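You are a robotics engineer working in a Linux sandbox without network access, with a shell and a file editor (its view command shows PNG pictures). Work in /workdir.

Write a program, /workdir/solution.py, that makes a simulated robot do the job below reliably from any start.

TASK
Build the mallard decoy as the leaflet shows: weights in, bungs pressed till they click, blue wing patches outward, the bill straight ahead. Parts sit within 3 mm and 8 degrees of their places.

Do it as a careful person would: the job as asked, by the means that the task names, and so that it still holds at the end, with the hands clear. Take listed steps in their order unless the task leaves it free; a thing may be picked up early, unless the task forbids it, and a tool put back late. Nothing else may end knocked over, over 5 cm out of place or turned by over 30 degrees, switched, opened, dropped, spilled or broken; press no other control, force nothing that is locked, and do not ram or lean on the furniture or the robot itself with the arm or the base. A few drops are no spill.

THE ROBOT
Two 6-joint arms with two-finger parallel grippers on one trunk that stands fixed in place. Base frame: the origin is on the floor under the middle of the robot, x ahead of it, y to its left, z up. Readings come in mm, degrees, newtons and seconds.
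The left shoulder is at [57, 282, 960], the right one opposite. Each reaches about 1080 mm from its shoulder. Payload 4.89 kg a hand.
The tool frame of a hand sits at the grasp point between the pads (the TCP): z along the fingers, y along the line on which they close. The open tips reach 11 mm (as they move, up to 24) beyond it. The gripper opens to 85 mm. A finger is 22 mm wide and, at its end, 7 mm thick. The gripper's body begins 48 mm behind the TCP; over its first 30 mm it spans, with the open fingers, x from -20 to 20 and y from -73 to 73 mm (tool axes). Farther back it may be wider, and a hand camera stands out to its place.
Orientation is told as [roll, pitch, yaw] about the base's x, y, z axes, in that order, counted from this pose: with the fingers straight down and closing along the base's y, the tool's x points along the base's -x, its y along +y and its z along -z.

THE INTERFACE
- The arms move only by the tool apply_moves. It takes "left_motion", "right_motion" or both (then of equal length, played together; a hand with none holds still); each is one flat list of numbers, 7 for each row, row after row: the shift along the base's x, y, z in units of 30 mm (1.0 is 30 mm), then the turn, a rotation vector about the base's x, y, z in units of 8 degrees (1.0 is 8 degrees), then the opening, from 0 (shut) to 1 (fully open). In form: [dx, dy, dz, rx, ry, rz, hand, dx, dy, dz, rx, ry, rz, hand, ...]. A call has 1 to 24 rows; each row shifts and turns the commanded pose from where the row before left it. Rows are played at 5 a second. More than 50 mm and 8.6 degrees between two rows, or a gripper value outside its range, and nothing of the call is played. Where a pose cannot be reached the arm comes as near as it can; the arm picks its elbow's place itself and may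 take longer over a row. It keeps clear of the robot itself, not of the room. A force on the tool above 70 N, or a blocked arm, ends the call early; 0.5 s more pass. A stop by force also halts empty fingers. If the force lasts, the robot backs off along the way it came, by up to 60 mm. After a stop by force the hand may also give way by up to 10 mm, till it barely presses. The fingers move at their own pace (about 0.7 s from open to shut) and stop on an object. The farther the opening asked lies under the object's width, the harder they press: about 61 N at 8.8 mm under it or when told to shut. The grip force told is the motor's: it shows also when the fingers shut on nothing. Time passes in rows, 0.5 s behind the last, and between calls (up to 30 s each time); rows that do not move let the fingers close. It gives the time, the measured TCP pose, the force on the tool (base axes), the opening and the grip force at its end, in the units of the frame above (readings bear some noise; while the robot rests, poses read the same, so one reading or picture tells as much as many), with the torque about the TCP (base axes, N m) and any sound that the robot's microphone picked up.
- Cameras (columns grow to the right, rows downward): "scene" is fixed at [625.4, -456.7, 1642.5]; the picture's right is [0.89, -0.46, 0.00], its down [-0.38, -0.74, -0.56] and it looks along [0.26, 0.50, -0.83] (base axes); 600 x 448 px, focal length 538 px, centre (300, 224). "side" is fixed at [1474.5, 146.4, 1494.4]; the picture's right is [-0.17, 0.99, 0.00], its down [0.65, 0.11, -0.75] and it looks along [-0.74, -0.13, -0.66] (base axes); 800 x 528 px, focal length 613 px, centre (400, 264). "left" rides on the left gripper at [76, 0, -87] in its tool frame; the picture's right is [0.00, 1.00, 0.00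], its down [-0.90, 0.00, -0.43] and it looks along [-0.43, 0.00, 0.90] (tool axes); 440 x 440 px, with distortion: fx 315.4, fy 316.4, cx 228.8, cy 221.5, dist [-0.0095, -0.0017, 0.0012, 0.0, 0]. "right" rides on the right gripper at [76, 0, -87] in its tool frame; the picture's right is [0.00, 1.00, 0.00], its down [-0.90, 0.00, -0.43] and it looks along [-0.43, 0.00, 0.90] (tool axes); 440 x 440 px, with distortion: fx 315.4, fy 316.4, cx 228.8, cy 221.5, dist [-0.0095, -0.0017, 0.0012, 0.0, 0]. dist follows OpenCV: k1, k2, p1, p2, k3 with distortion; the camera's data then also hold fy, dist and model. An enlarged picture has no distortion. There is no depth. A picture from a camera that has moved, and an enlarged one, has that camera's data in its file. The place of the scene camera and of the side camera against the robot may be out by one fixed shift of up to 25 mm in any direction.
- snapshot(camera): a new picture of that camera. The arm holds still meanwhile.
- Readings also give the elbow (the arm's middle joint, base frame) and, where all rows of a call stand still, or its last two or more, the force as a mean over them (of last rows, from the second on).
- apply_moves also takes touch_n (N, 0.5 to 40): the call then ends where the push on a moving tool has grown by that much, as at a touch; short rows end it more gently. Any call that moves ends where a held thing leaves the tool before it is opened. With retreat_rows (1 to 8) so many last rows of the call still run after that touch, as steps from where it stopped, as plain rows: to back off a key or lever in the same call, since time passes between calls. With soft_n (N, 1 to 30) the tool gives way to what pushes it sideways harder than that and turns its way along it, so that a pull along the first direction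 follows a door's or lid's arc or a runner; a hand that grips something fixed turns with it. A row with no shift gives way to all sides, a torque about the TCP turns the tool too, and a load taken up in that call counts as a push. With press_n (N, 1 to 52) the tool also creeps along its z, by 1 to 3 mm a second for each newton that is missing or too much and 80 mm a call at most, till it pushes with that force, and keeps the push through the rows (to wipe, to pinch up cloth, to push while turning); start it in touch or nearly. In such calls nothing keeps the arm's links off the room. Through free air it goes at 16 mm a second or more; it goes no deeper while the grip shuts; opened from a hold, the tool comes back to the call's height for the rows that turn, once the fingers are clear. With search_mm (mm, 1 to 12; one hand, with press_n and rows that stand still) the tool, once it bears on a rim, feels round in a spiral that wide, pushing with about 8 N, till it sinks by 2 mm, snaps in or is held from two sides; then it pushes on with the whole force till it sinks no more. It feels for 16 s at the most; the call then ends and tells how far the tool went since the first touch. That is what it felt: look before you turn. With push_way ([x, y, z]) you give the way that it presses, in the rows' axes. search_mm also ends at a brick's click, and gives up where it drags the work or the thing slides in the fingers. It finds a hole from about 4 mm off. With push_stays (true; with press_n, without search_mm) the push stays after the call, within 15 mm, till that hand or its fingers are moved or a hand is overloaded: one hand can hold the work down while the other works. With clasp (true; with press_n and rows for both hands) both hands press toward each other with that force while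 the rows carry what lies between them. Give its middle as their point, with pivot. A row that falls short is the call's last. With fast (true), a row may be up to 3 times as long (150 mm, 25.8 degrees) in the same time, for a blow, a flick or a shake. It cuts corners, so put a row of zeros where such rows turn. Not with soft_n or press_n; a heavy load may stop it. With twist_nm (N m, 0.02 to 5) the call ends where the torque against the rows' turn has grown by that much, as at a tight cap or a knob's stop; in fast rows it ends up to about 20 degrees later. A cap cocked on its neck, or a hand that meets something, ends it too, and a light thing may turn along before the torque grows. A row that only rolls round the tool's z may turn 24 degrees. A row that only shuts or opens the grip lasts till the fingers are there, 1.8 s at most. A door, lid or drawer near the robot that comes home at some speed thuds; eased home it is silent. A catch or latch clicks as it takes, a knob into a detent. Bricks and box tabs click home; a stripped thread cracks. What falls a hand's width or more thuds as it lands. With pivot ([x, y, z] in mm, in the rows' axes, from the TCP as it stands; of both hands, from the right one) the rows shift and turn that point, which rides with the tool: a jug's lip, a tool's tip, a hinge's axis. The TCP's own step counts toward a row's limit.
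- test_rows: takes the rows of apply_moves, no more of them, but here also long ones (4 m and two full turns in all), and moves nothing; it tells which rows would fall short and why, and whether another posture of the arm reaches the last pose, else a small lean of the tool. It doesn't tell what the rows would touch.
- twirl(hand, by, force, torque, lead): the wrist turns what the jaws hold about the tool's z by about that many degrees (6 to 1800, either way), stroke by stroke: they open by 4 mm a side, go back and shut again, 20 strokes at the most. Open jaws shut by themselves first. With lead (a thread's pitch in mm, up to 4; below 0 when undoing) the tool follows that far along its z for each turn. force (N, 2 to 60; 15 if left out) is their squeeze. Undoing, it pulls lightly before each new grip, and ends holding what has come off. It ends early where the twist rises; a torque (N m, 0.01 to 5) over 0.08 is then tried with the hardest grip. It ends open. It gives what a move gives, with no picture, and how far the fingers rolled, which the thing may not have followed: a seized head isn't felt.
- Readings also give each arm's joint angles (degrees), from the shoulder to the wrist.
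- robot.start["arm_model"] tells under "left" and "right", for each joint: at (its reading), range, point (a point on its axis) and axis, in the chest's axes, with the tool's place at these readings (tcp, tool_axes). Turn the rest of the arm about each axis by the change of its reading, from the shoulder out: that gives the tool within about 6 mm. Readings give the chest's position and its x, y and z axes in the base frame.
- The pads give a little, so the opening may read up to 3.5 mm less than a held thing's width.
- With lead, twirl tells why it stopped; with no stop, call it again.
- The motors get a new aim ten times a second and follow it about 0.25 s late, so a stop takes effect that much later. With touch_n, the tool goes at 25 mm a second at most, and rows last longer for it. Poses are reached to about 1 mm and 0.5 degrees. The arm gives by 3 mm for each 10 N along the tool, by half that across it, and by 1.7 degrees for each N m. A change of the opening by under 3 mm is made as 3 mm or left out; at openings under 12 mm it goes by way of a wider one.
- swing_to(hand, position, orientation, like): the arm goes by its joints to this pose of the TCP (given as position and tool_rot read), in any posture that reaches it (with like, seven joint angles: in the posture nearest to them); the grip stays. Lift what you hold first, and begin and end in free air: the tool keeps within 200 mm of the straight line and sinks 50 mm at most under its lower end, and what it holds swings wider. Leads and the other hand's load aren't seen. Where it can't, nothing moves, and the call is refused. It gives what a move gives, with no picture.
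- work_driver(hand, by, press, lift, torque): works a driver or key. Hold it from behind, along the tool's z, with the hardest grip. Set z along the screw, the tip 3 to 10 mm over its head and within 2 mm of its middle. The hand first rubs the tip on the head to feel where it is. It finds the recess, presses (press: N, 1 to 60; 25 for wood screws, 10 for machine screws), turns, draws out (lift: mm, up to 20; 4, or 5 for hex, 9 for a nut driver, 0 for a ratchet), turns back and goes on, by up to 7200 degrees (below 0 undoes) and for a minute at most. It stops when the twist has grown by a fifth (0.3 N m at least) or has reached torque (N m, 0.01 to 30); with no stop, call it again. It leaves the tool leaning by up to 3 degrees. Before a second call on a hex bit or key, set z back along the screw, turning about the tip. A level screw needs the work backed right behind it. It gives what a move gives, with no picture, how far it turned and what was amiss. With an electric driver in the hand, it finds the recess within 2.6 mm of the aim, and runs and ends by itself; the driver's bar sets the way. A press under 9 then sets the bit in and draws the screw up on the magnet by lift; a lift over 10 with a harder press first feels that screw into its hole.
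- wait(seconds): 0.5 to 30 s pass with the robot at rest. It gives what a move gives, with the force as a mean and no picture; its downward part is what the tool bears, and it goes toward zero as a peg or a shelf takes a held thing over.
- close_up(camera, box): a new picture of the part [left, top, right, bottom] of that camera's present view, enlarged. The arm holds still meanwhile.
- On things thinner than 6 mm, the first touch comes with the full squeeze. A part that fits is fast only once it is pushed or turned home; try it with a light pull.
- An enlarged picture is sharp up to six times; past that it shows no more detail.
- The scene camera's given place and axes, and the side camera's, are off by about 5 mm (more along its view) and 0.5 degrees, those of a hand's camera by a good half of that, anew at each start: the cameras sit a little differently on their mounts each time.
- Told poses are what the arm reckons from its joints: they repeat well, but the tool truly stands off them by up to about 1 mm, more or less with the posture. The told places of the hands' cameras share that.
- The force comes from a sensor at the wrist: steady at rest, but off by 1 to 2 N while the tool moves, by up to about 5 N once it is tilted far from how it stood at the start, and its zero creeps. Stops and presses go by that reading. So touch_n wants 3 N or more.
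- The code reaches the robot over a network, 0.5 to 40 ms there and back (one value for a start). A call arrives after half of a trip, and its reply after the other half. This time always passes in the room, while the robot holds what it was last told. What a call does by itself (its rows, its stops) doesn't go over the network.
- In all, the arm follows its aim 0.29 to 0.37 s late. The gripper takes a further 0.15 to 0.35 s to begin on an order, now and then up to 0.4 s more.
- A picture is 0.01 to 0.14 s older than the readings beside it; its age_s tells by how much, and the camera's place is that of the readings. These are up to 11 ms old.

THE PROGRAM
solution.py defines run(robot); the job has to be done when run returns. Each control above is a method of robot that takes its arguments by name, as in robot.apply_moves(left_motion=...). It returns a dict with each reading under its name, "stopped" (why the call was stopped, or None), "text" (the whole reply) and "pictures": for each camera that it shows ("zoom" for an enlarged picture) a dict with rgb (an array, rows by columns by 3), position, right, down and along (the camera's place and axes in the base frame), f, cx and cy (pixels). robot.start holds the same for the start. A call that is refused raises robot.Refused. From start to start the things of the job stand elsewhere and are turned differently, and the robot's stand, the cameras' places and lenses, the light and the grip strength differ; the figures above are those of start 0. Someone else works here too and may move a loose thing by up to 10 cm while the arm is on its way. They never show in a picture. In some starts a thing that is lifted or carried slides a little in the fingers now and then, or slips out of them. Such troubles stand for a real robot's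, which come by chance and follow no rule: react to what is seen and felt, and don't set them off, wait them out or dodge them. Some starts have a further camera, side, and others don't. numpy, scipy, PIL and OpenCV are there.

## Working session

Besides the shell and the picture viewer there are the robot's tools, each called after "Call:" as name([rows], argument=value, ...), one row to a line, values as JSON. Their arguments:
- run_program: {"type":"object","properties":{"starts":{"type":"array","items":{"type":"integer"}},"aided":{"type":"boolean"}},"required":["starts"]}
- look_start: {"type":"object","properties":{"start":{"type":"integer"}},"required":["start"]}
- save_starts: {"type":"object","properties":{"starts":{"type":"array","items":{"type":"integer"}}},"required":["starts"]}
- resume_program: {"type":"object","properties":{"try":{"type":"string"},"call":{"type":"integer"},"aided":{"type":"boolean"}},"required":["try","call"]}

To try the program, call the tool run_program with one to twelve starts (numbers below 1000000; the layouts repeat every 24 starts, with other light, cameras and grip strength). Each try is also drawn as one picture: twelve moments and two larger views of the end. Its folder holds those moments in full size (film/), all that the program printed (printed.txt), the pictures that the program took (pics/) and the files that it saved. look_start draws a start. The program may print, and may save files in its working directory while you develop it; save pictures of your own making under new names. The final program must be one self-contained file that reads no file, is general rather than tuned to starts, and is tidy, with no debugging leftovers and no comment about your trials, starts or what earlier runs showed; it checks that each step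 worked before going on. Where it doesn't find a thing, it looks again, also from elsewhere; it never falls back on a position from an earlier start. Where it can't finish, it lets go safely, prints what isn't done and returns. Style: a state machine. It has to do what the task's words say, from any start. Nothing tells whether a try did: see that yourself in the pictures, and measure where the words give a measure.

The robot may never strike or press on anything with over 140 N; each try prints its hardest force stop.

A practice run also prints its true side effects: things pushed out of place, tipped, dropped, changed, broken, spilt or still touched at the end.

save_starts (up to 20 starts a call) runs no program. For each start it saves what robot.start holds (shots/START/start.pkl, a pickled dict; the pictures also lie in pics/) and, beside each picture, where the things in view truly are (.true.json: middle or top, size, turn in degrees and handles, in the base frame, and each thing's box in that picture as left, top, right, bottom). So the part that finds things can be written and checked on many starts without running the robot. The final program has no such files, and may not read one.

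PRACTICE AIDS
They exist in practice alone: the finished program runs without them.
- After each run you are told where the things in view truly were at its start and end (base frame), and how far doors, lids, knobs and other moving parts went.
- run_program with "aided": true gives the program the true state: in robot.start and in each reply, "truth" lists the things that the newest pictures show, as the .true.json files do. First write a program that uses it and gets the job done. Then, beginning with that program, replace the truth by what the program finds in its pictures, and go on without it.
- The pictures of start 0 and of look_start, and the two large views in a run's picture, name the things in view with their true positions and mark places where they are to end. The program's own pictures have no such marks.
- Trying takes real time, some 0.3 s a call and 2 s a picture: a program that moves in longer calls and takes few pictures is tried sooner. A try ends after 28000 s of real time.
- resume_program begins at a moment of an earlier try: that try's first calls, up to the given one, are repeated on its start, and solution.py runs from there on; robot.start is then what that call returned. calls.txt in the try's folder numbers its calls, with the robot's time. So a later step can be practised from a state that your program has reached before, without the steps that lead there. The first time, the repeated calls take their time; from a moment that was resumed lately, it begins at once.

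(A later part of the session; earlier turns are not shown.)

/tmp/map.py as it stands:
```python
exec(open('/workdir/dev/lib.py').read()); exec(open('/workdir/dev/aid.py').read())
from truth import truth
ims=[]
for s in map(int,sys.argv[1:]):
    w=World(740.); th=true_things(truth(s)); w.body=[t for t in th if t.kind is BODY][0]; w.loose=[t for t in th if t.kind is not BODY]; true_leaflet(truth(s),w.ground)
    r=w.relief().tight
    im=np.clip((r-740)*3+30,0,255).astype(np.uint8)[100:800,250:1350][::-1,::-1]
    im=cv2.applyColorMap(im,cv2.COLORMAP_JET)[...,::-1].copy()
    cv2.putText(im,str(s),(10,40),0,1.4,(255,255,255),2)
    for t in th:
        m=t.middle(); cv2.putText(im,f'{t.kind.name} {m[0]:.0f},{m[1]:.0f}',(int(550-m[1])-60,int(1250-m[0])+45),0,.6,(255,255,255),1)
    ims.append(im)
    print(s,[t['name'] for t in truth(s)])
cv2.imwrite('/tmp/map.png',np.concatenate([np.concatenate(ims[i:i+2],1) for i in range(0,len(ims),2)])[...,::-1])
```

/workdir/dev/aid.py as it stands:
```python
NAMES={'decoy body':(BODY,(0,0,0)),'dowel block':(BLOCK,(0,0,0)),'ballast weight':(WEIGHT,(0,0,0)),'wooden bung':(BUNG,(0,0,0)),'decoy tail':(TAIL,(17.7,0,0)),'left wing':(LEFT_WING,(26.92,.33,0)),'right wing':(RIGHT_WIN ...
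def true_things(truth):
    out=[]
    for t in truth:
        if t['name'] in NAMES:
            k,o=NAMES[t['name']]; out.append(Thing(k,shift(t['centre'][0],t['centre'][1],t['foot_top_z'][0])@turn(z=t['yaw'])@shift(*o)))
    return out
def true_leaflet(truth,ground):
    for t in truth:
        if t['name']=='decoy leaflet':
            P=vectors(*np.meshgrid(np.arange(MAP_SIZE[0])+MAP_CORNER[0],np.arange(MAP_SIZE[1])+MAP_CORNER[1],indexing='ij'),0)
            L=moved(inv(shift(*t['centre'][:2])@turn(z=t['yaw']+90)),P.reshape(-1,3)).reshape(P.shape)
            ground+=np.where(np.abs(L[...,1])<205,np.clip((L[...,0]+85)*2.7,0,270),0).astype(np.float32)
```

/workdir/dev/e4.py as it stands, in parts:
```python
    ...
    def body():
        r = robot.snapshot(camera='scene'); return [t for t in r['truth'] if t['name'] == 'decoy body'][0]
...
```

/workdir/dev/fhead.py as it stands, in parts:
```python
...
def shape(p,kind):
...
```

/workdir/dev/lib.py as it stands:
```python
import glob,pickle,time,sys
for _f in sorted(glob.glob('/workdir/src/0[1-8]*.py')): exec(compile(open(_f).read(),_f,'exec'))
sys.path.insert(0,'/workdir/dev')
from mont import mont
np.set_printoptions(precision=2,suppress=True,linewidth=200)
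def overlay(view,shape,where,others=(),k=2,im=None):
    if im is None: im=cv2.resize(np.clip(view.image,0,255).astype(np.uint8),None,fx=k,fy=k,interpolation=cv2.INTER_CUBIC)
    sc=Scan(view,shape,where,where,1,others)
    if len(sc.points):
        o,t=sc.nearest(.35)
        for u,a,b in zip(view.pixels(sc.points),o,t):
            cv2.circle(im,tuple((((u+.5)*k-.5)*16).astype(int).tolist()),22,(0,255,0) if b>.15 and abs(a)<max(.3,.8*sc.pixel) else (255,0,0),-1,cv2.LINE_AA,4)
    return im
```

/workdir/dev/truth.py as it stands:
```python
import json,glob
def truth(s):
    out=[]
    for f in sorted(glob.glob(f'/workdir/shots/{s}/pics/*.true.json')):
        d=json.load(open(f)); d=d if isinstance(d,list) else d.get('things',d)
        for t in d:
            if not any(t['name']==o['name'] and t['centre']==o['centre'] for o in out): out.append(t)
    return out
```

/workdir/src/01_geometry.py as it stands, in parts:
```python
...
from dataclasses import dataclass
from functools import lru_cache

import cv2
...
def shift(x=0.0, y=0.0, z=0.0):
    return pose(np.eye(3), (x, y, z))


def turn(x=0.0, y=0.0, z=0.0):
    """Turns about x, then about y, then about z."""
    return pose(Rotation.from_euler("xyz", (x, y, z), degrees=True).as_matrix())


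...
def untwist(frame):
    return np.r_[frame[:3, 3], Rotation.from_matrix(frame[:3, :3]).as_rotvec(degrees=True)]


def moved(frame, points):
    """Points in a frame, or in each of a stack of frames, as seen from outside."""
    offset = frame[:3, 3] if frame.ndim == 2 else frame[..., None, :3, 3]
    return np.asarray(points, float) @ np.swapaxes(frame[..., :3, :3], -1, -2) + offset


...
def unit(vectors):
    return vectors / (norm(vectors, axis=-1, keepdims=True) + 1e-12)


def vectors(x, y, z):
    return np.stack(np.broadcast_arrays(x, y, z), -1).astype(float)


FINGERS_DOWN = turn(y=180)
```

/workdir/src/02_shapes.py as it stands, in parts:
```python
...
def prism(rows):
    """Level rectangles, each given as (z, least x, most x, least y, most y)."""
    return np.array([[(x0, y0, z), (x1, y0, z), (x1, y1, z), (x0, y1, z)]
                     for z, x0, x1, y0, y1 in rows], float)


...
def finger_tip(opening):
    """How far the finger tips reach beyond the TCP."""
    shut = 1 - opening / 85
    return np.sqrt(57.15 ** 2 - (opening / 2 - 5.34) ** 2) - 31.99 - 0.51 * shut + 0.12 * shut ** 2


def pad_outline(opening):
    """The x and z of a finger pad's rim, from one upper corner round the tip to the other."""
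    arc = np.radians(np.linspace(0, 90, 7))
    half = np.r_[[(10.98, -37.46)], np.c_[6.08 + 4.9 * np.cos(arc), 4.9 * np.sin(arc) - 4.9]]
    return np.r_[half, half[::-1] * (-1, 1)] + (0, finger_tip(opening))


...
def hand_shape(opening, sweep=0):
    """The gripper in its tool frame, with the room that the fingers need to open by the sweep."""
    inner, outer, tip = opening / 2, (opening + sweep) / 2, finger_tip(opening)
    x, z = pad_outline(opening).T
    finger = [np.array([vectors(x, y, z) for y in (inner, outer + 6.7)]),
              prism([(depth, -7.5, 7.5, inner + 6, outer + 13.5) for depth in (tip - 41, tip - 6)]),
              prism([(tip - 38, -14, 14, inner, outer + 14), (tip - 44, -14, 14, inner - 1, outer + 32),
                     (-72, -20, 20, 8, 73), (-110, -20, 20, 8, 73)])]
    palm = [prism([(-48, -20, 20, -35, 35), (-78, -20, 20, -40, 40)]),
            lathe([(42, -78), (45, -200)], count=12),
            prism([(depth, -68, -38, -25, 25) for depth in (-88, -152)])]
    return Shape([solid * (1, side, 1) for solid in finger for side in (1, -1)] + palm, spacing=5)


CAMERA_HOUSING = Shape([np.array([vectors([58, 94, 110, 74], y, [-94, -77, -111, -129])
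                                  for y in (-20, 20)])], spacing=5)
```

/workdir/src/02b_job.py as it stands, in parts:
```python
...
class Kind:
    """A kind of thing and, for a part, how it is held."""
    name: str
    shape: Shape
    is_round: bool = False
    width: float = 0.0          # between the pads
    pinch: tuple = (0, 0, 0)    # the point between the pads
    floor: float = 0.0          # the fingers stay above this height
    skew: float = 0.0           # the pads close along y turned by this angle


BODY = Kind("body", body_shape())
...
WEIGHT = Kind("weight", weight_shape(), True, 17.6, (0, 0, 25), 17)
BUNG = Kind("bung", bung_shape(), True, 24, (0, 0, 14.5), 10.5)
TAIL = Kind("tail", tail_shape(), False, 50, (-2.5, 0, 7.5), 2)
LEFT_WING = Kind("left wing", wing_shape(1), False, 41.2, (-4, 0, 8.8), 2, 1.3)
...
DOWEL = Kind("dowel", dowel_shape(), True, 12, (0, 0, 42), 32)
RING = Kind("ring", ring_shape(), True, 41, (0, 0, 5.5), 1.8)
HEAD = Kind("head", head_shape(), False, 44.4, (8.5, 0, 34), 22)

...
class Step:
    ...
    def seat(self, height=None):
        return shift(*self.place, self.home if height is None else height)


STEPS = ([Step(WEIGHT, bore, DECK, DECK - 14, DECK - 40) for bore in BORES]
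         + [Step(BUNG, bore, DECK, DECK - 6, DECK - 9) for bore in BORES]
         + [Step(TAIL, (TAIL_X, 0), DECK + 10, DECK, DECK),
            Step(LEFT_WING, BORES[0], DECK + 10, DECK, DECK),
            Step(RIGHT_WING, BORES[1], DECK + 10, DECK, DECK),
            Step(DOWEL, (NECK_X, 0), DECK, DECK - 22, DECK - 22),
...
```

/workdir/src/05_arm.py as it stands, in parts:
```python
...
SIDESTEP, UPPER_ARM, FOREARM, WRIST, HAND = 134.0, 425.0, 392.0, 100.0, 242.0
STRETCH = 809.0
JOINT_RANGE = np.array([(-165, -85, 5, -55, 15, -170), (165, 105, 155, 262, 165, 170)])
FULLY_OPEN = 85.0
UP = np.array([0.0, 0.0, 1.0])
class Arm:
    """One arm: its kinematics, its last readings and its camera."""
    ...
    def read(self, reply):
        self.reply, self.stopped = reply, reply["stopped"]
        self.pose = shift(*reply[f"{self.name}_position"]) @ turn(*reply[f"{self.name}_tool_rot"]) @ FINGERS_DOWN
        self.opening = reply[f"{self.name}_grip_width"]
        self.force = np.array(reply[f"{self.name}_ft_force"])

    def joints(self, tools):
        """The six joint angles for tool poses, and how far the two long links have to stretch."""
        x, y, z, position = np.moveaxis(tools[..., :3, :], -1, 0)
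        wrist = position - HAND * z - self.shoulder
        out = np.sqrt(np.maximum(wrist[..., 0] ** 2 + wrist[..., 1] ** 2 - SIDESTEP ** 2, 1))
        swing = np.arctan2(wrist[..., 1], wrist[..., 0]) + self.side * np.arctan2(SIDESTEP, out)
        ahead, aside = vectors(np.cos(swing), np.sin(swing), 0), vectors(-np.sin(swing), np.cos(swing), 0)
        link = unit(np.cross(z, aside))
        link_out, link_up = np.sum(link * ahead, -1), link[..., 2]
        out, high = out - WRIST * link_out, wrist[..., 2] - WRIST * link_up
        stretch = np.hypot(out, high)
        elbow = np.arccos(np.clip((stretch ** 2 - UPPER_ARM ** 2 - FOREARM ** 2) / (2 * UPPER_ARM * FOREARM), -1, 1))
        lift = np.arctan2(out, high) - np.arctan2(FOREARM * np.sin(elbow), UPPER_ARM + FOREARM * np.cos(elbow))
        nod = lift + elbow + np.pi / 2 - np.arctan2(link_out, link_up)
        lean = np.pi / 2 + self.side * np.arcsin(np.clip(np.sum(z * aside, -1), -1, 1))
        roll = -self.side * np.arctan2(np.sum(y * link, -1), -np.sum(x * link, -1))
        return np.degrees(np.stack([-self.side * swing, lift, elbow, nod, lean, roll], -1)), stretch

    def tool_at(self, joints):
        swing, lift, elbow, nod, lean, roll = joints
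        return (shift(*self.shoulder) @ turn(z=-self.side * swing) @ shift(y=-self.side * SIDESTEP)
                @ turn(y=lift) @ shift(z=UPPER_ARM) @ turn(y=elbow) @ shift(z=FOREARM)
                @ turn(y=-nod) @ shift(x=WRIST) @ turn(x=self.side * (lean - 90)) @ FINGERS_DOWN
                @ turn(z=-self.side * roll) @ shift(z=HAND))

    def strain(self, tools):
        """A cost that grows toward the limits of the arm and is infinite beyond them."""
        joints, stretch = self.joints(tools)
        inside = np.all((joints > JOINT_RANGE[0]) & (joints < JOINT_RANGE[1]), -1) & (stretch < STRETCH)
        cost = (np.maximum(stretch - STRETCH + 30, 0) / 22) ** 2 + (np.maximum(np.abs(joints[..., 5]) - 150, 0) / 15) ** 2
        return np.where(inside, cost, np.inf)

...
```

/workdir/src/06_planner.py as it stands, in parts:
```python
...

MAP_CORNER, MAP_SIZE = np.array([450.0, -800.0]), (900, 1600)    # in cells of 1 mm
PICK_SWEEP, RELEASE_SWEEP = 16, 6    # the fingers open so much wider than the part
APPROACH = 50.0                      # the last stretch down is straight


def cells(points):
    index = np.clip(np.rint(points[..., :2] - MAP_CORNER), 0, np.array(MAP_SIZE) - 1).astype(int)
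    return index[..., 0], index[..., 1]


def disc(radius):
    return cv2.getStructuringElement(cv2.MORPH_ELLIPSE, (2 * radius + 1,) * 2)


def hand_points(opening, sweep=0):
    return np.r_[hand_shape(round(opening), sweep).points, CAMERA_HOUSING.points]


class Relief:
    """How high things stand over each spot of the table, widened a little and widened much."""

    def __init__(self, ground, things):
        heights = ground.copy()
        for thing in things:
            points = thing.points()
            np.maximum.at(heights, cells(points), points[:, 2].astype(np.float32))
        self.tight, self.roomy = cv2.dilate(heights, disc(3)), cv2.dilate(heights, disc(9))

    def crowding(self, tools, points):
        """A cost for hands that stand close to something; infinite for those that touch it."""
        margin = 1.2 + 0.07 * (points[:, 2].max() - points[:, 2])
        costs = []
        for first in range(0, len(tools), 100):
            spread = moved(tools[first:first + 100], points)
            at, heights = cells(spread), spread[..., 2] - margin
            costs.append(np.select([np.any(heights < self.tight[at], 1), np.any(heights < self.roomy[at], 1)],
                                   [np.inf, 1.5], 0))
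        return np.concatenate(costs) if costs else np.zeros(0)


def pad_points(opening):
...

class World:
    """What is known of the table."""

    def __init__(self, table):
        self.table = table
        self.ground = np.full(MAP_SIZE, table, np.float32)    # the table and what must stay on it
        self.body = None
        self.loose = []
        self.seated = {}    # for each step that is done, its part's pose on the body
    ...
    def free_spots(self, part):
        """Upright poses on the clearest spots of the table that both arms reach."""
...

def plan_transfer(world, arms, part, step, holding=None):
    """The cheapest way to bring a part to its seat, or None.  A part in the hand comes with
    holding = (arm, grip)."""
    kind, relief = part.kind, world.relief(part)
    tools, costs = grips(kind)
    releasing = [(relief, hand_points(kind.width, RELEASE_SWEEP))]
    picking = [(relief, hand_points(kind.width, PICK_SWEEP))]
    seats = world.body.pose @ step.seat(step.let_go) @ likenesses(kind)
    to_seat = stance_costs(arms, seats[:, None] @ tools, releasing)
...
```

```bash
cd /workdir; python3 - <<'EOF'
import re
p='src/02_shapes.py'; s=open(p).read()
old=s[s.index("              prism([(tip - 38, -14, 14"):s.index("    palm = [prism([(-48")]
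new='''              prism([(tip - 38, -14, 14, inner, outer + 14), (tip - 45, -14, 14, inner - 1, outer + 28),
                     (tip - 49, -14, 14, inner - 2, outer + 32), (-72, -20, 20, 8, 73),
                     (-110, -20, 20, 8, 73)])]
'''
s=s.replace(old,new); open(p,'w').write(s)

p='src/05_arm.py'; s=open(p).read()
old=s[s.index("    def joints(self, tools):"):s.index("    def tool_at")]
new='''    def wrist(self, tools):
        """For tool poses: the wrist's middle, the shoulder's swing and the wrist's two cross axes."""
        middle = tools[..., :3, 3] - HAND * tools[..., :3, 2]
        x, y, _ = np.moveaxis(middle - self.shoulder, -1, 0)
        swing = np.arctan2(y, x) + self.side * np.arcsin(SIDESTEP / np.maximum(np.hypot(x, y), SIDESTEP))
        aside = vectors(-np.sin(swing), np.cos(swing), 0)
        return middle, swing, aside, unit(np.cross(tools[..., :3, 2], aside))

    def joints(self, tools):
        """The six joint angles for tool poses, and how far the two long links have to stretch."""
        x, y, z, _ = np.moveaxis(tools[..., :3, :], -1, 0)
        middle, swing, aside, link = self.wrist(tools)
        ahead, end = np.cross(aside, UP), middle - WRIST * link - self.shoulder
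        out, high = np.sum(end * ahead, -1), end[..., 2]
        stretch = np.hypot(out, high)
        bend = (stretch ** 2 - UPPER_ARM ** 2 - FOREARM ** 2) / (2 * UPPER_ARM * FOREARM)
        elbow = np.arccos(np.clip(bend, -1, 1))
        lift = np.arctan2(out, high) - np.arctan2(FOREARM * np.sin(elbow), UPPER_ARM + FOREARM * np.cos(elbow))
        nod = lift + elbow + np.pi / 2 - np.arctan2(np.sum(link * ahead, -1), link[..., 2])
        lean = np.pi / 2 + self.side * np.arcsin(np.clip(np.sum(z * aside, -1), -1, 1))
        roll = -self.side * np.arctan2(np.sum(y * link, -1), -np.sum(x * link, -1))
        return np.degrees(np.stack([-self.side * swing, lift, elbow, nod, lean, roll], -1)), stretch

    def links(self, tools):
        """Points along the middle of the wrist and the forearm."""
        middle, _, aside, link = self.wrist(tools)
        corner = middle - WRIST * link
        end = corner + self.side * SIDESTEP * aside
        back = unit(self.shoulder - end)
        return np.stack([middle, (middle + corner) / 2, corner, (corner + end) / 2, end]
                        + [end + back * length for length in (60, 120, 180)], -2)

'''
s=s.replace(old,new).replace("STRETCH = 809.0\n","STRETCH, LINK_RADIUS = 809.0, 50\n"); open(p,'w').write(s)

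p='src/06_planner.py'; s=open(p).read()
a=s.index("MAP_CORNER, MAP_SIZE"); b=s.index("class World:")
new='''MAP_CORNER, MAP_SIZE = np.array([450.0, -800.0]), (900, 1600)    # in cells of 1 mm
PICK_SWEEP, RELEASE_SWEEP = 10, 6    # the fingers open so much wider than the part
APPROACH = 50.0                      # the last stretch down is straight
REGRIP_COST = 7.0


def cells(points):
    index = np.clip(np.rint(points[..., :2] - MAP_CORNER), 0, np.array(MAP_SIZE) - 1).astype(int)
    return index[..., 0], index[..., 1]


def disc(radius):
    return cv2.getStructuringElement(cv2.MORPH_ELLIPSE, (2 * radius + 1,) * 2)


def hand_points(opening, sweep=0):
    return np.r_[hand_shape(round(opening), sweep).points, CAMERA_HOUSING.points]


class Relief:
    """How high things stand over each spot of the table, widened by more and more."""

    def __init__(self, ground, things):
        heights = ground.copy()
        for thing in things:
            points = thing.points()
            np.maximum.at(heights, cells(points), points[:, 2].astype(np.float32))
        self.tight = cv2.dilate(heights, disc(2))
        self.roomy = cv2.dilate(heights, disc(7))
        self.broad = cv2.dilate(self.roomy, np.ones((2 * LINK_RADIUS - 19,) * 2, np.uint8))

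    def crowding(self, tools, points):
        """A cost for hands that stand close to something; infinite for those that touch it."""
        behind = points[:, 2].max() - points[:, 2]
        costs = [np.zeros(0)]
        for first in range(0, len(tools), 100):
            spread = moved(tools[first:first + 100], points)
            at, heights = cells(spread), spread[..., 2] - 1.2
            room = (heights - self.tight[at] - 0.01 * behind).min(1)
            spare = (heights - self.roomy[at] - 0.07 * behind).min(1)
            costs.append(np.where(room > 0, np.clip(-spare / 3, 0, 3), np.inf))
        return np.concatenate(costs)

    def strikes(self, links):
        return np.any(links[..., 2] - LINK_RADIUS < self.broad[cells(links)], -1)


@dataclass
class Grips:
    """Ways to hold a part: tool poses in its frame, the widths between the pads, and costs."""
    tools: np.ndarray
    widths: np.ndarray
    costs: np.ndarray

    def __getitem__(self, which):
        return Grips(self.tools[which], self.widths[which], self.costs[which])


def pad_points(opening):
    x, z = pad_outline(opening).T
    return np.concatenate([vectors(x, side * (opening / 2 + depth), z) for side in (1, -1) for depth in (0, 6.7)])


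def bite(kind, tools):
    """Where pads that close at these tool poses meet a part: the middle between them, the width,
    and the angle by which their push is off the part's faces."""
    near = norm(kind.shape.points - kind.pinch, axis=1) < 45
    x, y, z = np.moveaxis(moved(inv(tools), kind.shape.points[near]), -1, 0)
    normals = kind.shape.normals[near] @ tools[:, :3, :3]
    beyond = z - finger_tip(kind.width)
    in_reach = (np.abs(x) < 13) & (beyond < 1.5)
    on_pad = np.hypot(np.maximum(np.abs(x) - 6, 0), np.maximum(beyond + 5, 0)) < 3.8
    contacts, faces, spoilt = [], [], False
    for side in (1, -1):
        outmost = np.where(on_pad, side * y, -99).max(1, keepdims=True)
        touching = on_pad & (side * y > outmost - 0.3)
        spoilt |= np.any(in_reach & (side * y > outmost + 2), 1) | (touching.sum(1) == 0)
        contacts.append(np.stack([(v * touching).sum(1) for v in (x, y, z)], -1)
                        / np.maximum(touching.sum(1, keepdims=True), 1))
        faces.append(side * unit((normals * touching[..., None]).sum(1)))
    line = contacts[0] - contacts[1]
    square = np.min([np.sum(unit(line) * face, -1) for face in faces + [(0, 1, 0)]], 0)
    slant = np.where(spoilt, 90, np.degrees(np.arccos(np.clip(square, -1, 1))))
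    return (contacts[0] + contacts[1])[:, 1] / 2, line[:, 1], slant


@lru_cache(maxsize=None)
def grips(kind):
    """The ways to hold an upright part."""
    headings = [0] if kind.is_round else [back + aside for back in (0, 180) for aside in (-24, -12, 0, 12, 24)]
    rolls = (-5, 0, 5) if kind.is_round else (-30, -22, -15, -10, -5, 0, 5, 10, 15, 22, 30)
    pads, found = pad_points(kind.width), []
    for heading, roll in product(headings, rolls):
        tools, costs = [], []
        for pitch, higher in product(range(-45, 46, 5), kind.shallower):
            tool = (shift(*kind.pinch) @ turn(x=roll, z=heading + kind.skew) @ turn(y=pitch) @ FINGERS_DOWN
                    @ shift(x=np.clip(pitch / 8, -4, 4)))
            lowest = moved(tool, pads)[:, 2].min()
            tools.append(tool @ shift(z=(kind.floor + higher - lowest) / tool[2, 2]))
            costs.append((pitch / 20) ** 2 + (roll / (2.5 if kind.is_round else 5)) ** 2 + higher / 2
                         + (min(heading % 180, -heading % 180) / 6) ** 2)
        middles, widths, slants = bite(kind, np.array(tools))
        found += [(tool @ shift(y=middle), width, cost + (max(slant - 8, 0) / 5) ** 2)
                  for tool, middle, width, slant, cost in zip(tools, middles, widths, slants, costs) if slant < 22]
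    return Grips(*map(np.array, zip(*found)))


def spins(count):
    return np.array([turn(z=angle) for angle in np.arange(count) * 360 / count])


def likenesses(kind):
    """The turns that leave a kind of part as it was."""
    return spins(24 if kind.is_round else 1)


def stance_costs(arms, relief, parts, held, sweep):
    """What it costs to come down to a part: for each arm, each pose of the part and each grip."""
    tools = parts[:, None] @ held.tools
    costs = np.array([np.where(relief.strikes(arm.links(tools)), np.inf,
                               arm.strain(tools) + arm.strain(shift(z=APPROACH) @ tools) / 2) for arm in arms])
    widths = np.rint(held.widths / 2) * 2
    for width in np.unique(widths):
        which = np.isfinite(costs).any(0) & (widths == width)
        costs[:, which] += relief.crowding(tools[which], hand_points(width, sweep))
    return costs


@dataclass
class Plan:
    """An arm takes a part with a grip and brings it to the goal: its seat, or a spot to regrip it."""
    arm: Arm
    part: Thing
    grip: np.ndarray
    width: float
    goal: np.ndarray
    final: bool
    cost: float


'''
s=s[:a]+new+s[b:]
a=s.index("def plan_transfer")
s=s[:a]+'''def plan_transfer(world, part, step, arms, held=None):
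    """The cheapest way to bring a part to its seat, or None.  A part in the hand comes with its grip."""
    kind, relief = part.kind, world.relief(part)
    seats = world.body.pose @ step.seat(step.let_go) @ likenesses(kind)
    if held:
        spun, taking = np.eye(4)[None], np.where(held.costs == 0, 0, np.inf)[:, None, None]
        held = held[:1]
    else:
        spun, held = likenesses(kind), grips(kind)
        taking = stance_costs(arms, relief, part.pose @ spun, held, PICK_SWEEP) + held.costs
        hand = hand_points(kind.width + PICK_SWEEP)
        hand = hand[hand[:, 2] < finger_tip(kind.width) - 38]
        taking += Relief(world.ground - 10, [part]).crowding(part.pose @ held.tools, hand)

    def cheapest(goals, sweep, final, onward, most):
        order = np.argsort(taking.min((0, 1)))[:most]
        giving = stance_costs(arms, relief, goals, held[order], sweep) + onward
        total = taking.min(1)[:, None, order] + giving + final * held.costs[order] / 2
        arm, goal, grip = np.unravel_index(total.argmin(), total.shape)
        grip = order[grip]
        spin = spun[taking[arm, :, grip].argmin()]
        return Plan(arms[arm], part, spin @ held.tools[grip], held.widths[grip], goals[goal] @ inv(spin),
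                    final, total.min())

    best = cheapest(seats, RELEASE_SWEEP, True, 0, 400)
    spots = world.free_spots(part) if best.cost > taking.min() + REGRIP_COST else []
    if len(spots):
        good = grips(kind)[np.argsort(grips(kind).costs)[:40]]
        again = stance_costs(arms, relief, spots, good, PICK_SWEEP) + 1.5 * good.costs
        onward = (again + stance_costs(arms, relief, seats, good, RELEASE_SWEEP).min(1)[:, None]).min((0, 2))
        best = min(best, cheapest(spots, PICK_SWEEP, False, onward[:, None] + REGRIP_COST, 20),
                   key=lambda plan: plan.cost)
    return best if np.isfinite(best.cost) else None
'''
open(p,'w').write(s)

p='src/02b_job.py'; s=open(p).read()
s=s.replace('''    skew: float = 0.0           # the pads close along y turned by this angle
''','''    skew: float = 0.0           # the pads close along y turned by this angle
    shallower: tuple = (0,)     # where room is short, the fingers may stay higher by so much
''').replace('''(8.5, 0, 34), 22)''','''(8.5, 0, 35), 22, 0, (0, 4, 8))''')
open(p,'w').write(s)
p='src/01_geometry.py'; s=open(p).read()
s=s.replace("from functools import lru_cache\n","from enum import Enum, auto\nfrom functools import lru_cache\nfrom itertools import product\n"); open(p,'w').write(s)
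EOF
cat > /tmp/a.py <<'EOF'
exec(open('/workdir/dev/lib.py').read()); exec(open('/workdir/dev/aid.py').read())
from truth import truth
class R: start=pickle.load(open('/workdir/shots/0/start.pkl','rb'))
arms=[Arm(R,h) for h in ('left','right')]
for k in (WEIGHT,BUNG,TAIL,LEFT_WING,DOWEL,RING,HEAD):
    t0=time.time(); g=grips(k); i=g.costs.argmin(); print(k.name,len(g.costs),g.costs.min(),g.widths[i],g.widths.min(),g.widths.max(),untwist(g.tools[i]@inv(FINGERS_DOWN)),time.time()-t0)
for s in range(int(sys.argv[1]),20,2):
    t0=time.time(); w=World(740.); th=true_things(truth(s)); w.body=[t for t in th if t.kind is BODY][0]; w.loose=[t for t in th if t.kind is not BODY]; true_leaflet(truth(s),w.ground); line=f'{s:2d} '
    for st in STEPS:
        for it in range(3):
            ps=[p for p in (plan_transfer(w,t,st,arms) for t in w.loose if t.kind is st.kind) if p]
            if not ps: line+=f'{st.kind.name}:NONE '; break
            p=min(ps,key=lambda p:p.cost); g=p.grip
            line+=f"{'' if p.final else 'via '}{p.arm.name[0]}{np.degrees(np.arcsin(g[2,0])):.0f}/{abs(np.degrees(np.arcsin(g[2,1]))):.0f}({p.cost:.0f}) "
            if p.final: w.loose.remove(p.part); break
            p.part.pose=p.goal
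        w.seated[st]=st.seat(); line+='| '
    print(line,round(time.time()-t0),flush=True)
EOF
export OMP_NUM_THREADS=1 OPENBLAS_NUM_THREADS=1; python3 /tmp/a.py 0 > /tmp/a0.txt 2>&1 & python3 /tmp/a.py 1 > /tmp/a1.txt 2>&1; wait; cat /tmp/a0.txt; tail -n 10 /tmp/a1.txt
```

```text
weight 57 0.0 17.455543196316285 17.4517417014825 18.000913841682795 [-0.    0.   41.73  0.    0.    0.  ] 0.014080047607421875
bung 57 0.0 23.803013449522204 23.714345284103985 24.077031104967112 [-0.    0.   34.97  0.    0.    0.  ] 0.015277862548828125
tail 756 0.0 49.64861318935756 47.18602624168757 52.598341657463024 [-2.5   0.01 23.48  0.    0.    0.  ] 0.7211465835571289
left wing 332 0.0 40.793873169297626 38.203708542608936 42.888397188811425 [-4.   -0.03 24.85  0.    0.    1.3 ] 0.8446848392486572
dowel 19 0.0 11.754979427561164 11.750604060196185 11.760881172940808 [-0.    0.   56.81  0.    0.    0.  ] 0.014287948608398438
ring 57 0.0 40.697133178640385 39.68875493260859 40.71865712675134 [-0.    0.   24.68  0.    0.    0.  ] 0.013098478317260742
head 2558 0.0 44.10884719965952 42.56726296038541 51.772846946993596 [ 8.5  -0.01 44.4   0.    0.    0.  ] 4.751193046569824
 0 l-0/0(0) | l-0/0(0) | l-0/0(0) | l-15/0(1) | l-0/0(0) | l-0/0(0) | via r-0/0(10) l-5/0(3) | l-0/0(0) | l-0/0(0) | via r-34/10(21) l-0/0(0) |  14
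 2 l-5/0(0) | l-0/0(0) | l-5/0(0) | l-0/0(0) | l-0/0(0) | via r-0/0(7) l5/0(0) | r-5/10(8) | l-10/0(0) | l-20/0(2) | via r-40/0(12) l-15/0(1) |  13
 4 r-15/0(1) | r-20/0(2) | r-15/0(1) | l-25/0(2) | l-30/0(4) | r-15/10(8) | r-5/5(2) | r-10/0(1) | r-10/0(0) | r-15/5(4) |  8
 6 l-0/0(0) | l-10/0(1) | l-0/0(0) | l-10/0(1) | r-20/5(3) | l-20/0(2) | via r-0/0(12) l-15/5(5) | l-5/0(0) | l-0/0(0) | via r-5/0(7) l-0/0(0) |  12
 8 l-0/0(0) | l-15/0(1) | l-0/0(0) | l-20/0(2) | l-5/0(0) | r-15/0(1) | l-15/0(4) | l-0/0(0) | l-0/0(0) | via r-10/0(7) l-0/0(0) |  10
10 l-10/0(0) | l-20/0(2) | l-10/0(0) | l-20/0(2) | via l-0/0(9) r15/0(2) | r15/5(3) | r40/5(12) | l-10/0(0) | l-10/0(0) | l-10/5(2) |  10
12 l-15/0(1) | l-0/0(0) | l-15/0(1) | l-0/0(0) | l-10/5(3) | r-35/0(6) | r25/5(5) | l-10/0(0) | l-5/0(0) | via r-15/0(8) r-15/0(1) |  10
14 l-0/0(0) | l-25/0(2) | l-0/0(0) | l-30/0(4) | l-15/0(1) | r-15/0(1) | r-5/5(2) | r-0/0(0) | l-0/0(0) | r15/0(1) |  7
16 r-10/0(1) | r-0/0(0) | r-10/0(1) | r-0/0(0) | l10/15(46) | r-15/5(3) | r-5/5(2) | r-0/0(0) | r-20/0(2) | r-0/0(0) |  9
18 r-10/0(1) | r-10/0(0) | r-10/0(1) | l-15/0(1) | tail:NONE | r15/0(1) | r-5/5(2) | r-0/0(0) | l-25/0(2) | r10/0(1) |  8
 1 r-10/0(0) | r-15/0(1) | r-10/0(0) | r-0/0(0) | l-25/10(10) | r-20/0(2) | r-5/5(2) | r-0/0(0) | r-0/0(0) | r-0/0(0) |  11
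 3 r-10/0(0) | r-0/0(0) | r-10/0(0) | l-5/0(0) | l-0/0(0) | r-10/5(2) | r5/5(2) | r-0/0(0) | l-20/0(2) | l45/5(16) |  8
 5 l-10/0(1) | l-15/0(1) | l-10/0(1) | l-10/0(0) | l10/0(1) | r15/0(1) | r-5/5(2) | r-0/0(0) | r-5/0(0) | r-0/0(0) |  8
 7 l-5/0(0) | l-0/0(0) | l-5/0(0) | l-0/0(0) | l30/5(18) | l5/0(1) | r10/5(3) | l-5/0(0) | l-10/0(0) | r-25/0(2) |  8
 9 r-0/0(0) | l-15/0(1) | r-0/0(0) | l-15/0(1) | r-20/0(2) | r-0/0(0) | r-5/0(3) | l-5/0(0) | l-5/0(0) | r15/0(1) |  8
11 l-0/0(0) | l-5/0(0) | l-0/0(0) | l-5/0(0) | l-0/0(0) | l-15/0(1) | r-10/5(3) | l-15/0(1) | l-15/0(1) | r-40/0(7) |  8
13 l-20/0(2) | l-10/0(0) | l-20/0(2) | l-10/0(0) | l-0/10(6) | r-40/5(9) | r20/5(5) | r-15/0(1) | l-20/0(2) | r20/0(2) |  9
15 l5/0(0) | l-40/0(7) | l5/0(0) | l-15/0(1) | l30/0(9) | via r-0/0(7) l-5/0(0) | l-25/0(6) | l5/0(0) | l-0/0(0) | via r-0/0(7) l-0/0(0) |  14
17 r-15/0(1) | l-10/0(1) | r-15/0(1) | r-0/0(0) | l-0/0(0) | l40/0(7) | r-0/0(3) | r-10/0(0) | l-30/0(3) | r-35/5(9) |  9
19 r-15/0(1) | l-5/0(0) | r-15/0(1) | l-5/0(0) | l-0/0(0) | r15/5(3) | r-5/5(2) | r-5/0(0) | r30/5(15) | via r-9/22(31) r5/0(0) |  10
```

```bash
cd /workdir; python3 /tmp/map.py 16 18 15 1
```

```text
16 ['decoy body', 'ballast weight', 'left wing', 'ballast weight', 'right wing', 'decoy tail', 'neck dowel', 'neck ring', 'decoy head', 'wooden bung', 'wooden bung', 'dowel block']
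18 ['decoy body', 'ballast weight', 'left wing', 'ballast weight', 'right wing', 'decoy tail', 'neck dowel', 'neck ring', 'decoy head', 'wooden bung', 'wooden bung', 'dowel block']
15 ['decoy body', 'ballast weight', 'left wing', 'ballast weight', 'right wing', 'decoy tail', 'neck dowel', 'neck ring', 'decoy head', 'wooden bung', 'wooden bung']
1 ['decoy body', 'ballast weight', 'left wing', 'ballast weight', 'right wing', 'decoy tail', 'neck dowel', 'neck ring', 'decoy head', 'wooden bung', 'wooden bung']
```

View /tmp/map.png

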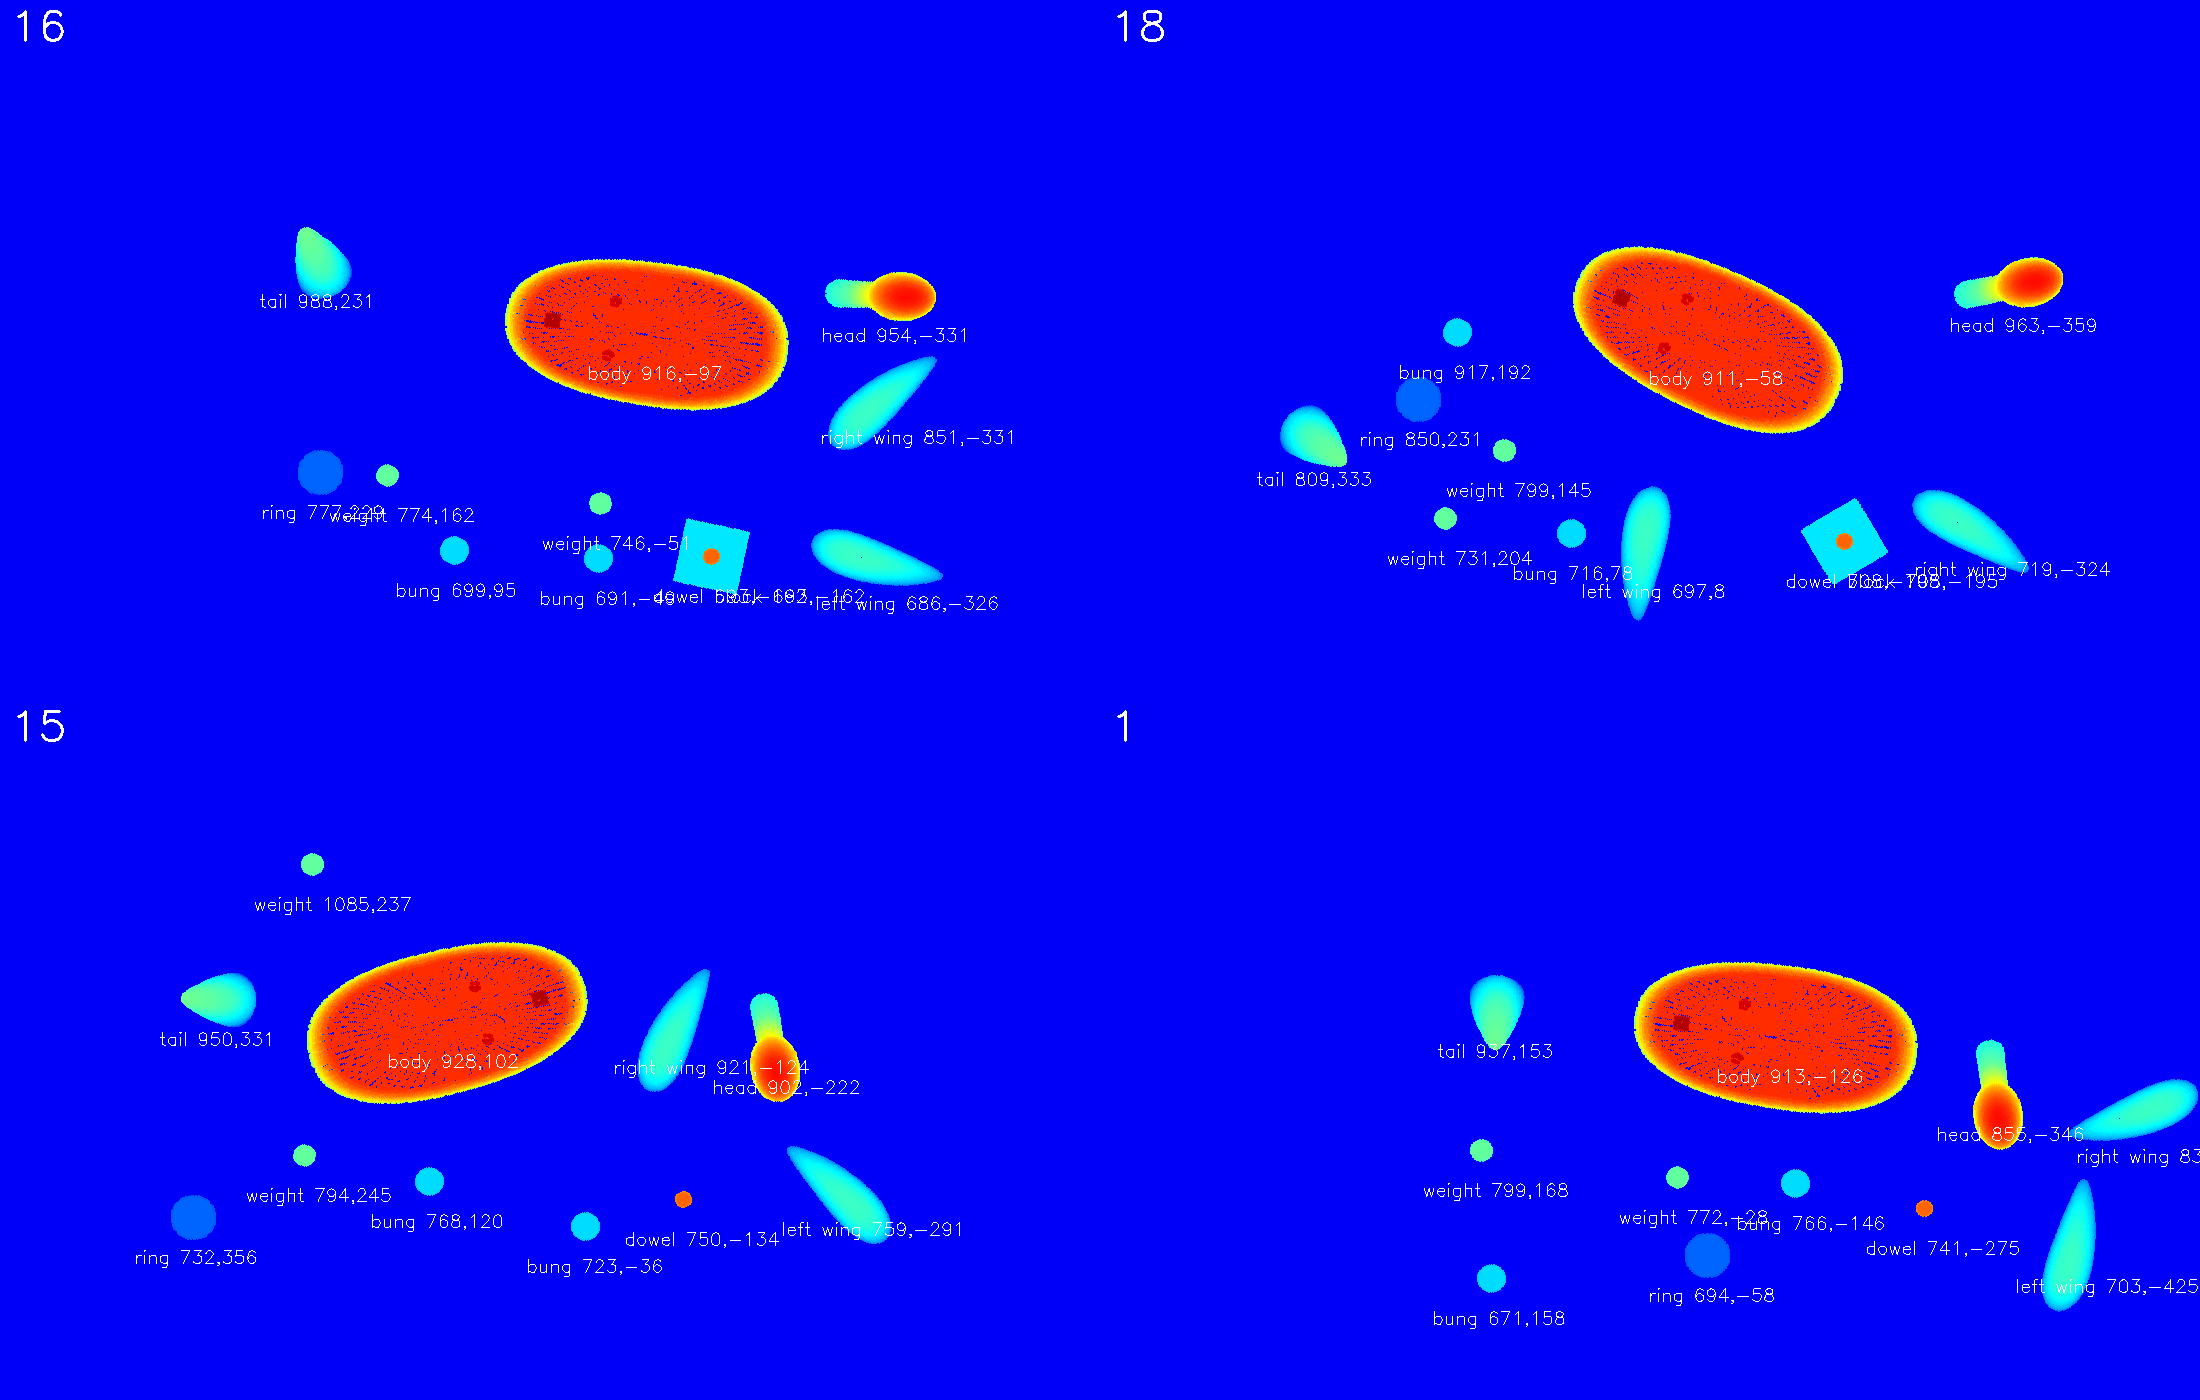

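```bash
cd /workdir; python3 - <<'EOF'
p='src/06_planner.py'; s=open(p).read()
s=s.replace("self.tight = cv2.dilate(heights, disc(2))","self.tight = cv2.morphologyEx(cv2.dilate(heights, disc(2)), cv2.MORPH_CLOSE, disc(2))")
a=s.index("def plan_transfer")
s=s[:a]+'''def plan_transfer(world, part, step, arms, held=None):
    """The cheapest way to bring a part to its seat, or None.  A part in the hand comes with its arm
    and its grip."""
    kind, relief = part.kind, world.relief(part)
    seats = world.body.pose @ step.seat(step.let_go) @ likenesses(kind)
    if held:
        spun, choice = np.eye(4)[None], held[1]
        taking = np.array([[[0.0 if arm is held[0] else np.inf]] for arm in arms])
    else:
        spun, choice = likenesses(kind), grips(kind)
        taking = stance_costs(arms, relief, part.pose @ spun, choice, PICK_SWEEP) + choice.costs
        hand = hand_points(kind.width + PICK_SWEEP)
        hand = hand[hand[:, 2] < finger_tip(kind.width) - 38]
        taking += Relief(world.ground - 10, [part]).crowding(part.pose @ choice.tools, hand)
    order = np.argsort(taking.min((0, 1)))
    taking, choice = taking[..., order], choice[order]

    def cheapest(goals, giving, final):
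        total = taking.min(1)[:, None, :giving.shape[2]] + giving
        arm, goal, grip = np.unravel_index(total.argmin(), total.shape)
        spin = spun[taking[arm, :, grip].argmin()]
        return Plan(arms[arm], part, spin @ choice.tools[grip], choice.widths[grip], goals[goal] @ inv(spin),
                    final, total.min())

    best = cheapest(seats, stance_costs(arms, relief, seats, choice, RELEASE_SWEEP) + choice.costs / 2, True)
    spots = world.free_spots(part) if best.cost > taking.min() + REGRIP_COST else []
    if len(spots):
        seating = stance_costs(arms, relief, seats, grips(kind), RELEASE_SWEEP).min(1) + 1.5 * grips(kind).costs
        good = np.unique(np.argsort(seating)[:, :12])
        again = stance_costs(arms, relief, spots, grips(kind)[good], PICK_SWEEP) + seating[:, None, good]
        giving = stance_costs(arms, relief, spots, choice[:20], PICK_SWEEP) + again.min((0, 2))[:, None]
        best = min(best, cheapest(spots, giving + REGRIP_COST, False), key=lambda plan: plan.cost)
    return best if np.isfinite(best.cost) else None
'''
open(p,'w').write(s)
EOF
export OMP_NUM_THREADS=1 OPENBLAS_NUM_THREADS=1; python3 /tmp/a.py 0 > /tmp/a0.txt 2>&1 & python3 /tmp/a.py 1 > /tmp/a1.txt 2>&1; wait; tail -n 10 /tmp/a0.txt; tail -n 10 /tmp/a1.txt; cat runs/005_start9/calls.txt | head -20; cat dev/e2.py
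```

```text
 0 l-0/0(0) | l-0/0(0) | l-0/0(0) | l-15/0(1) | l-0/0(0) | l-0/0(0) | via r-0/0(10) l-5/0(3) | l-0/0(0) | l-0/0(0) | via r-34/10(21) l-0/0(0) |  13
 2 l-5/0(0) | l-0/0(0) | l-5/0(0) | l-0/0(0) | l-0/0(0) | via r-0/0(7) l5/0(0) | r-5/10(8) | l-10/0(0) | l-20/0(2) | via r-40/0(12) l-15/0(1) |  11
 4 r-15/0(1) | r-20/0(2) | r-15/0(1) | l-25/0(2) | l-30/0(4) | r-15/10(8) | r-5/5(2) | r-10/0(1) | r-10/0(0) | r-15/5(4) |  7
 6 l-0/0(0) | l-10/0(1) | l-0/0(0) | l-10/0(1) | r-20/5(3) | l-20/0(2) | via r-0/0(12) l-15/5(5) | l-5/0(0) | l-0/0(0) | via r-5/0(7) l-0/0(0) |  11
 8 l-0/0(0) | l-15/0(1) | l-0/0(0) | l-20/0(2) | l-5/0(0) | r-15/0(1) | l-15/0(4) | l-0/0(0) | l-0/0(0) | via r-10/0(7) l-0/0(0) |  9
10 l-10/0(0) | l-20/0(2) | l-10/0(0) | l-20/0(2) | via l-0/0(9) r15/0(2) | r15/5(3) | r40/5(12) | l-10/0(0) | l-10/0(0) | l-10/5(2) |  9
12 l-15/0(1) | l-0/0(0) | l-15/0(1) | l-0/0(0) | l-10/5(3) | r-35/0(6) | r25/5(5) | l-10/0(0) | l-5/0(0) | via r-15/0(8) r-15/0(1) |  10
14 l-0/0(0) | l-25/0(2) | l-0/0(0) | l-30/0(4) | l-15/0(1) | r-15/0(1) | r-5/5(2) | r-0/0(0) | l-0/0(0) | r15/0(1) |  7
16 r-10/0(1) | r-0/0(0) | r-10/0(1) | r-0/0(0) | via l-15/0(12) r-25/5(4) | r-15/5(3) | r-5/5(2) | r-0/0(0) | r-20/0(2) | r-0/0(0) |  8
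18 r-10/0(1) | r-10/0(0) | r-10/0(1) | l-15/0(1) | via l-0/0(12) r-35/0(5) | r15/0(1) | r-5/5(2) | r-0/0(0) | l-25/0(2) | r10/0(1) |  8
 1 r-10/0(0) | r-15/0(1) | r-10/0(0) | r-0/0(0) | l-25/10(10) | r-20/0(2) | r-5/5(2) | r-0/0(0) | r-0/0(0) | r-0/0(0) |  9
 3 r-10/0(0) | r-0/0(0) | r-10/0(0) | l-5/0(0) | l-0/0(0) | r-10/5(2) | r5/5(2) | r-0/0(0) | l-20/0(2) | l45/5(16) |  7
 5 l-10/0(1) | l-15/0(1) | l-10/0(1) | l-10/0(0) | l10/0(1) | r15/0(1) | r-5/5(2) | r-0/0(0) | r-5/0(0) | r-0/0(0) |  7
 7 l-5/0(0) | l-0/0(0) | l-5/0(0) | l-0/0(0) | l30/5(18) | l5/0(1) | r10/5(3) | l-5/0(0) | l-10/0(0) | r-25/0(2) |  7
 9 r-0/0(0) | l-15/0(1) | r-0/0(0) | l-15/0(1) | r-20/0(2) | r-0/0(0) | r-5/0(3) | l-5/0(0) | l-5/0(0) | r15/0(1) |  7
11 l-0/0(0) | l-5/0(0) | l-0/0(0) | l-5/0(0) | l-0/0(0) | l-15/0(1) | r-10/5(3) | l-15/0(1) | l-15/0(1) | r-40/0(7) |  6
13 l-20/0(2) | l-10/0(0) | l-20/0(2) | l-10/0(0) | l-0/10(6) | r-40/5(9) | r20/5(5) | r-15/0(1) | l-20/0(2) | r20/0(2) |  7
15 l5/0(0) | l-40/0(7) | l5/0(0) | l-15/0(1) | l30/0(9) | via r-0/0(7) l-5/0(0) | l-25/0(6) | l5/0(0) | l-0/0(0) | via r-0/0(7) l-0/0(0) |  11
17 r-15/0(1) | l-10/0(1) | r-15/0(1) | r-0/0(0) | l-0/0(0) | l40/0(7) | r-0/0(3) | r-10/0(0) | l-30/0(3) | r-35/5(9) |  7
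19 r-15/0(1) | l-5/0(0) | r-15/0(1) | l-5/0(0) | l-0/0(0) | r15/5(3) | r-5/5(2) | r-5/0(0) | r30/5(15) | via r-9/22(31) r5/0(0) |  9
1 3.0 s apply_moves
2 4.7 s apply_moves
3 4.7 s snapshot
4 6.1 s apply_moves
5 8.1 s apply_moves
6 8.1 s snapshot
7 9.3 s apply_moves
8 9.3 s snapshot
9 14.7 s apply_moves
10 15.7 s apply_moves
11 15.7 s close_up
12 17.5 s apply_moves
13 17.5 s close_up
14 19.7 s apply_moves
15 19.8 s close_up
16 23.6 s apply_moves
17 23.6 s close_up
18 27.8 s apply_moves
19 27.8 s close_up
20 31.2 s apply_moves
def run(robot):
    b = Bot(robot)
    th = {t['name']: t for t in b.truth}
    for name, h, w in [('left wing', 'right', 41), ('right wing', 'right', 41), ('decoy head', 'right', 45), ('decoy tail', 'left', 50), ('wooden bung','left',24), ('neck dowel','right',12)]:
        t = th[name]; c = np.array(t['centre']); yaw = t['yaw']
        fw = np.array([np.cos(np.radians(yaw)), np.sin(np.radians(yaw)), 0])
        off, zt = {'left wing': (15, 4), 'right wing': (15, 4), 'decoy head': (-20, 28), 'decoy tail': (10, 3), 'wooden bung': (0, 9), 'neck dowel': (0, 40)}[name]
        ty = (yaw + 90) % 180 - 90
        if w < 30: ty = 0
        G = tool([*(c + off * fw)[:2], 740 + zt + tip(w)], ty)
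        via(b, h, up(G, 80), op=min(1, (w + 24) / 85))
        b.shot(h, tag=name + ' pre')
        b.move(h, G, step=20, show=True)
        b.move(h, op=0, still=1, show=True)
        b.shot(h, tag=name + ' held')
        b.move(h, up(G, 120), show=True)
        b.shot(h, tag=name + ' lifted')
        cam = robot.start['pictures']['side']
        P = np.array([800, SIDE[h] * 100 - 100, 1150.]); d = cam['position'] - P
        way = np.degrees(np.arctan2(d[1], d[0])); tl = 90 + np.degrees(np.arctan2(d[2], np.hypot(d[0], d[1])))
        for dt, dy in [(0, 0), (-30, 0), (-60, 0), (-30, 90), (-90, 0), (-90, 90)]:
            T = tool(P, way + dy, tl + dt, way)
            print(ik(h, T))
            jmove(b, h, T, still=2)
            u = project(cam, P + T[:3, 2] * 15); k = 44 + 16 * (w > 30) * ('wing' in name or 'head' in name)
            b.shot('side', [u[0] - k * 1.5, u[1] - k, u[0] + k * 1.5, u[1] + k], tag=name + ' under')
        b.shot(h, tag=name + ' after')
        jmove(b, h, up(G, 200)); b.move(h, up(G, 10)); b.move(h, up(G, -3), touch_n=5, show=True)
        b.move(h, op=min(1, (w + 24) / 85), still=1); b.move(h, up(G, 150))
        via(b, h, tool((550, SIDE[h] * 350, 1050)))
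    b.save('e2.pkl')
```

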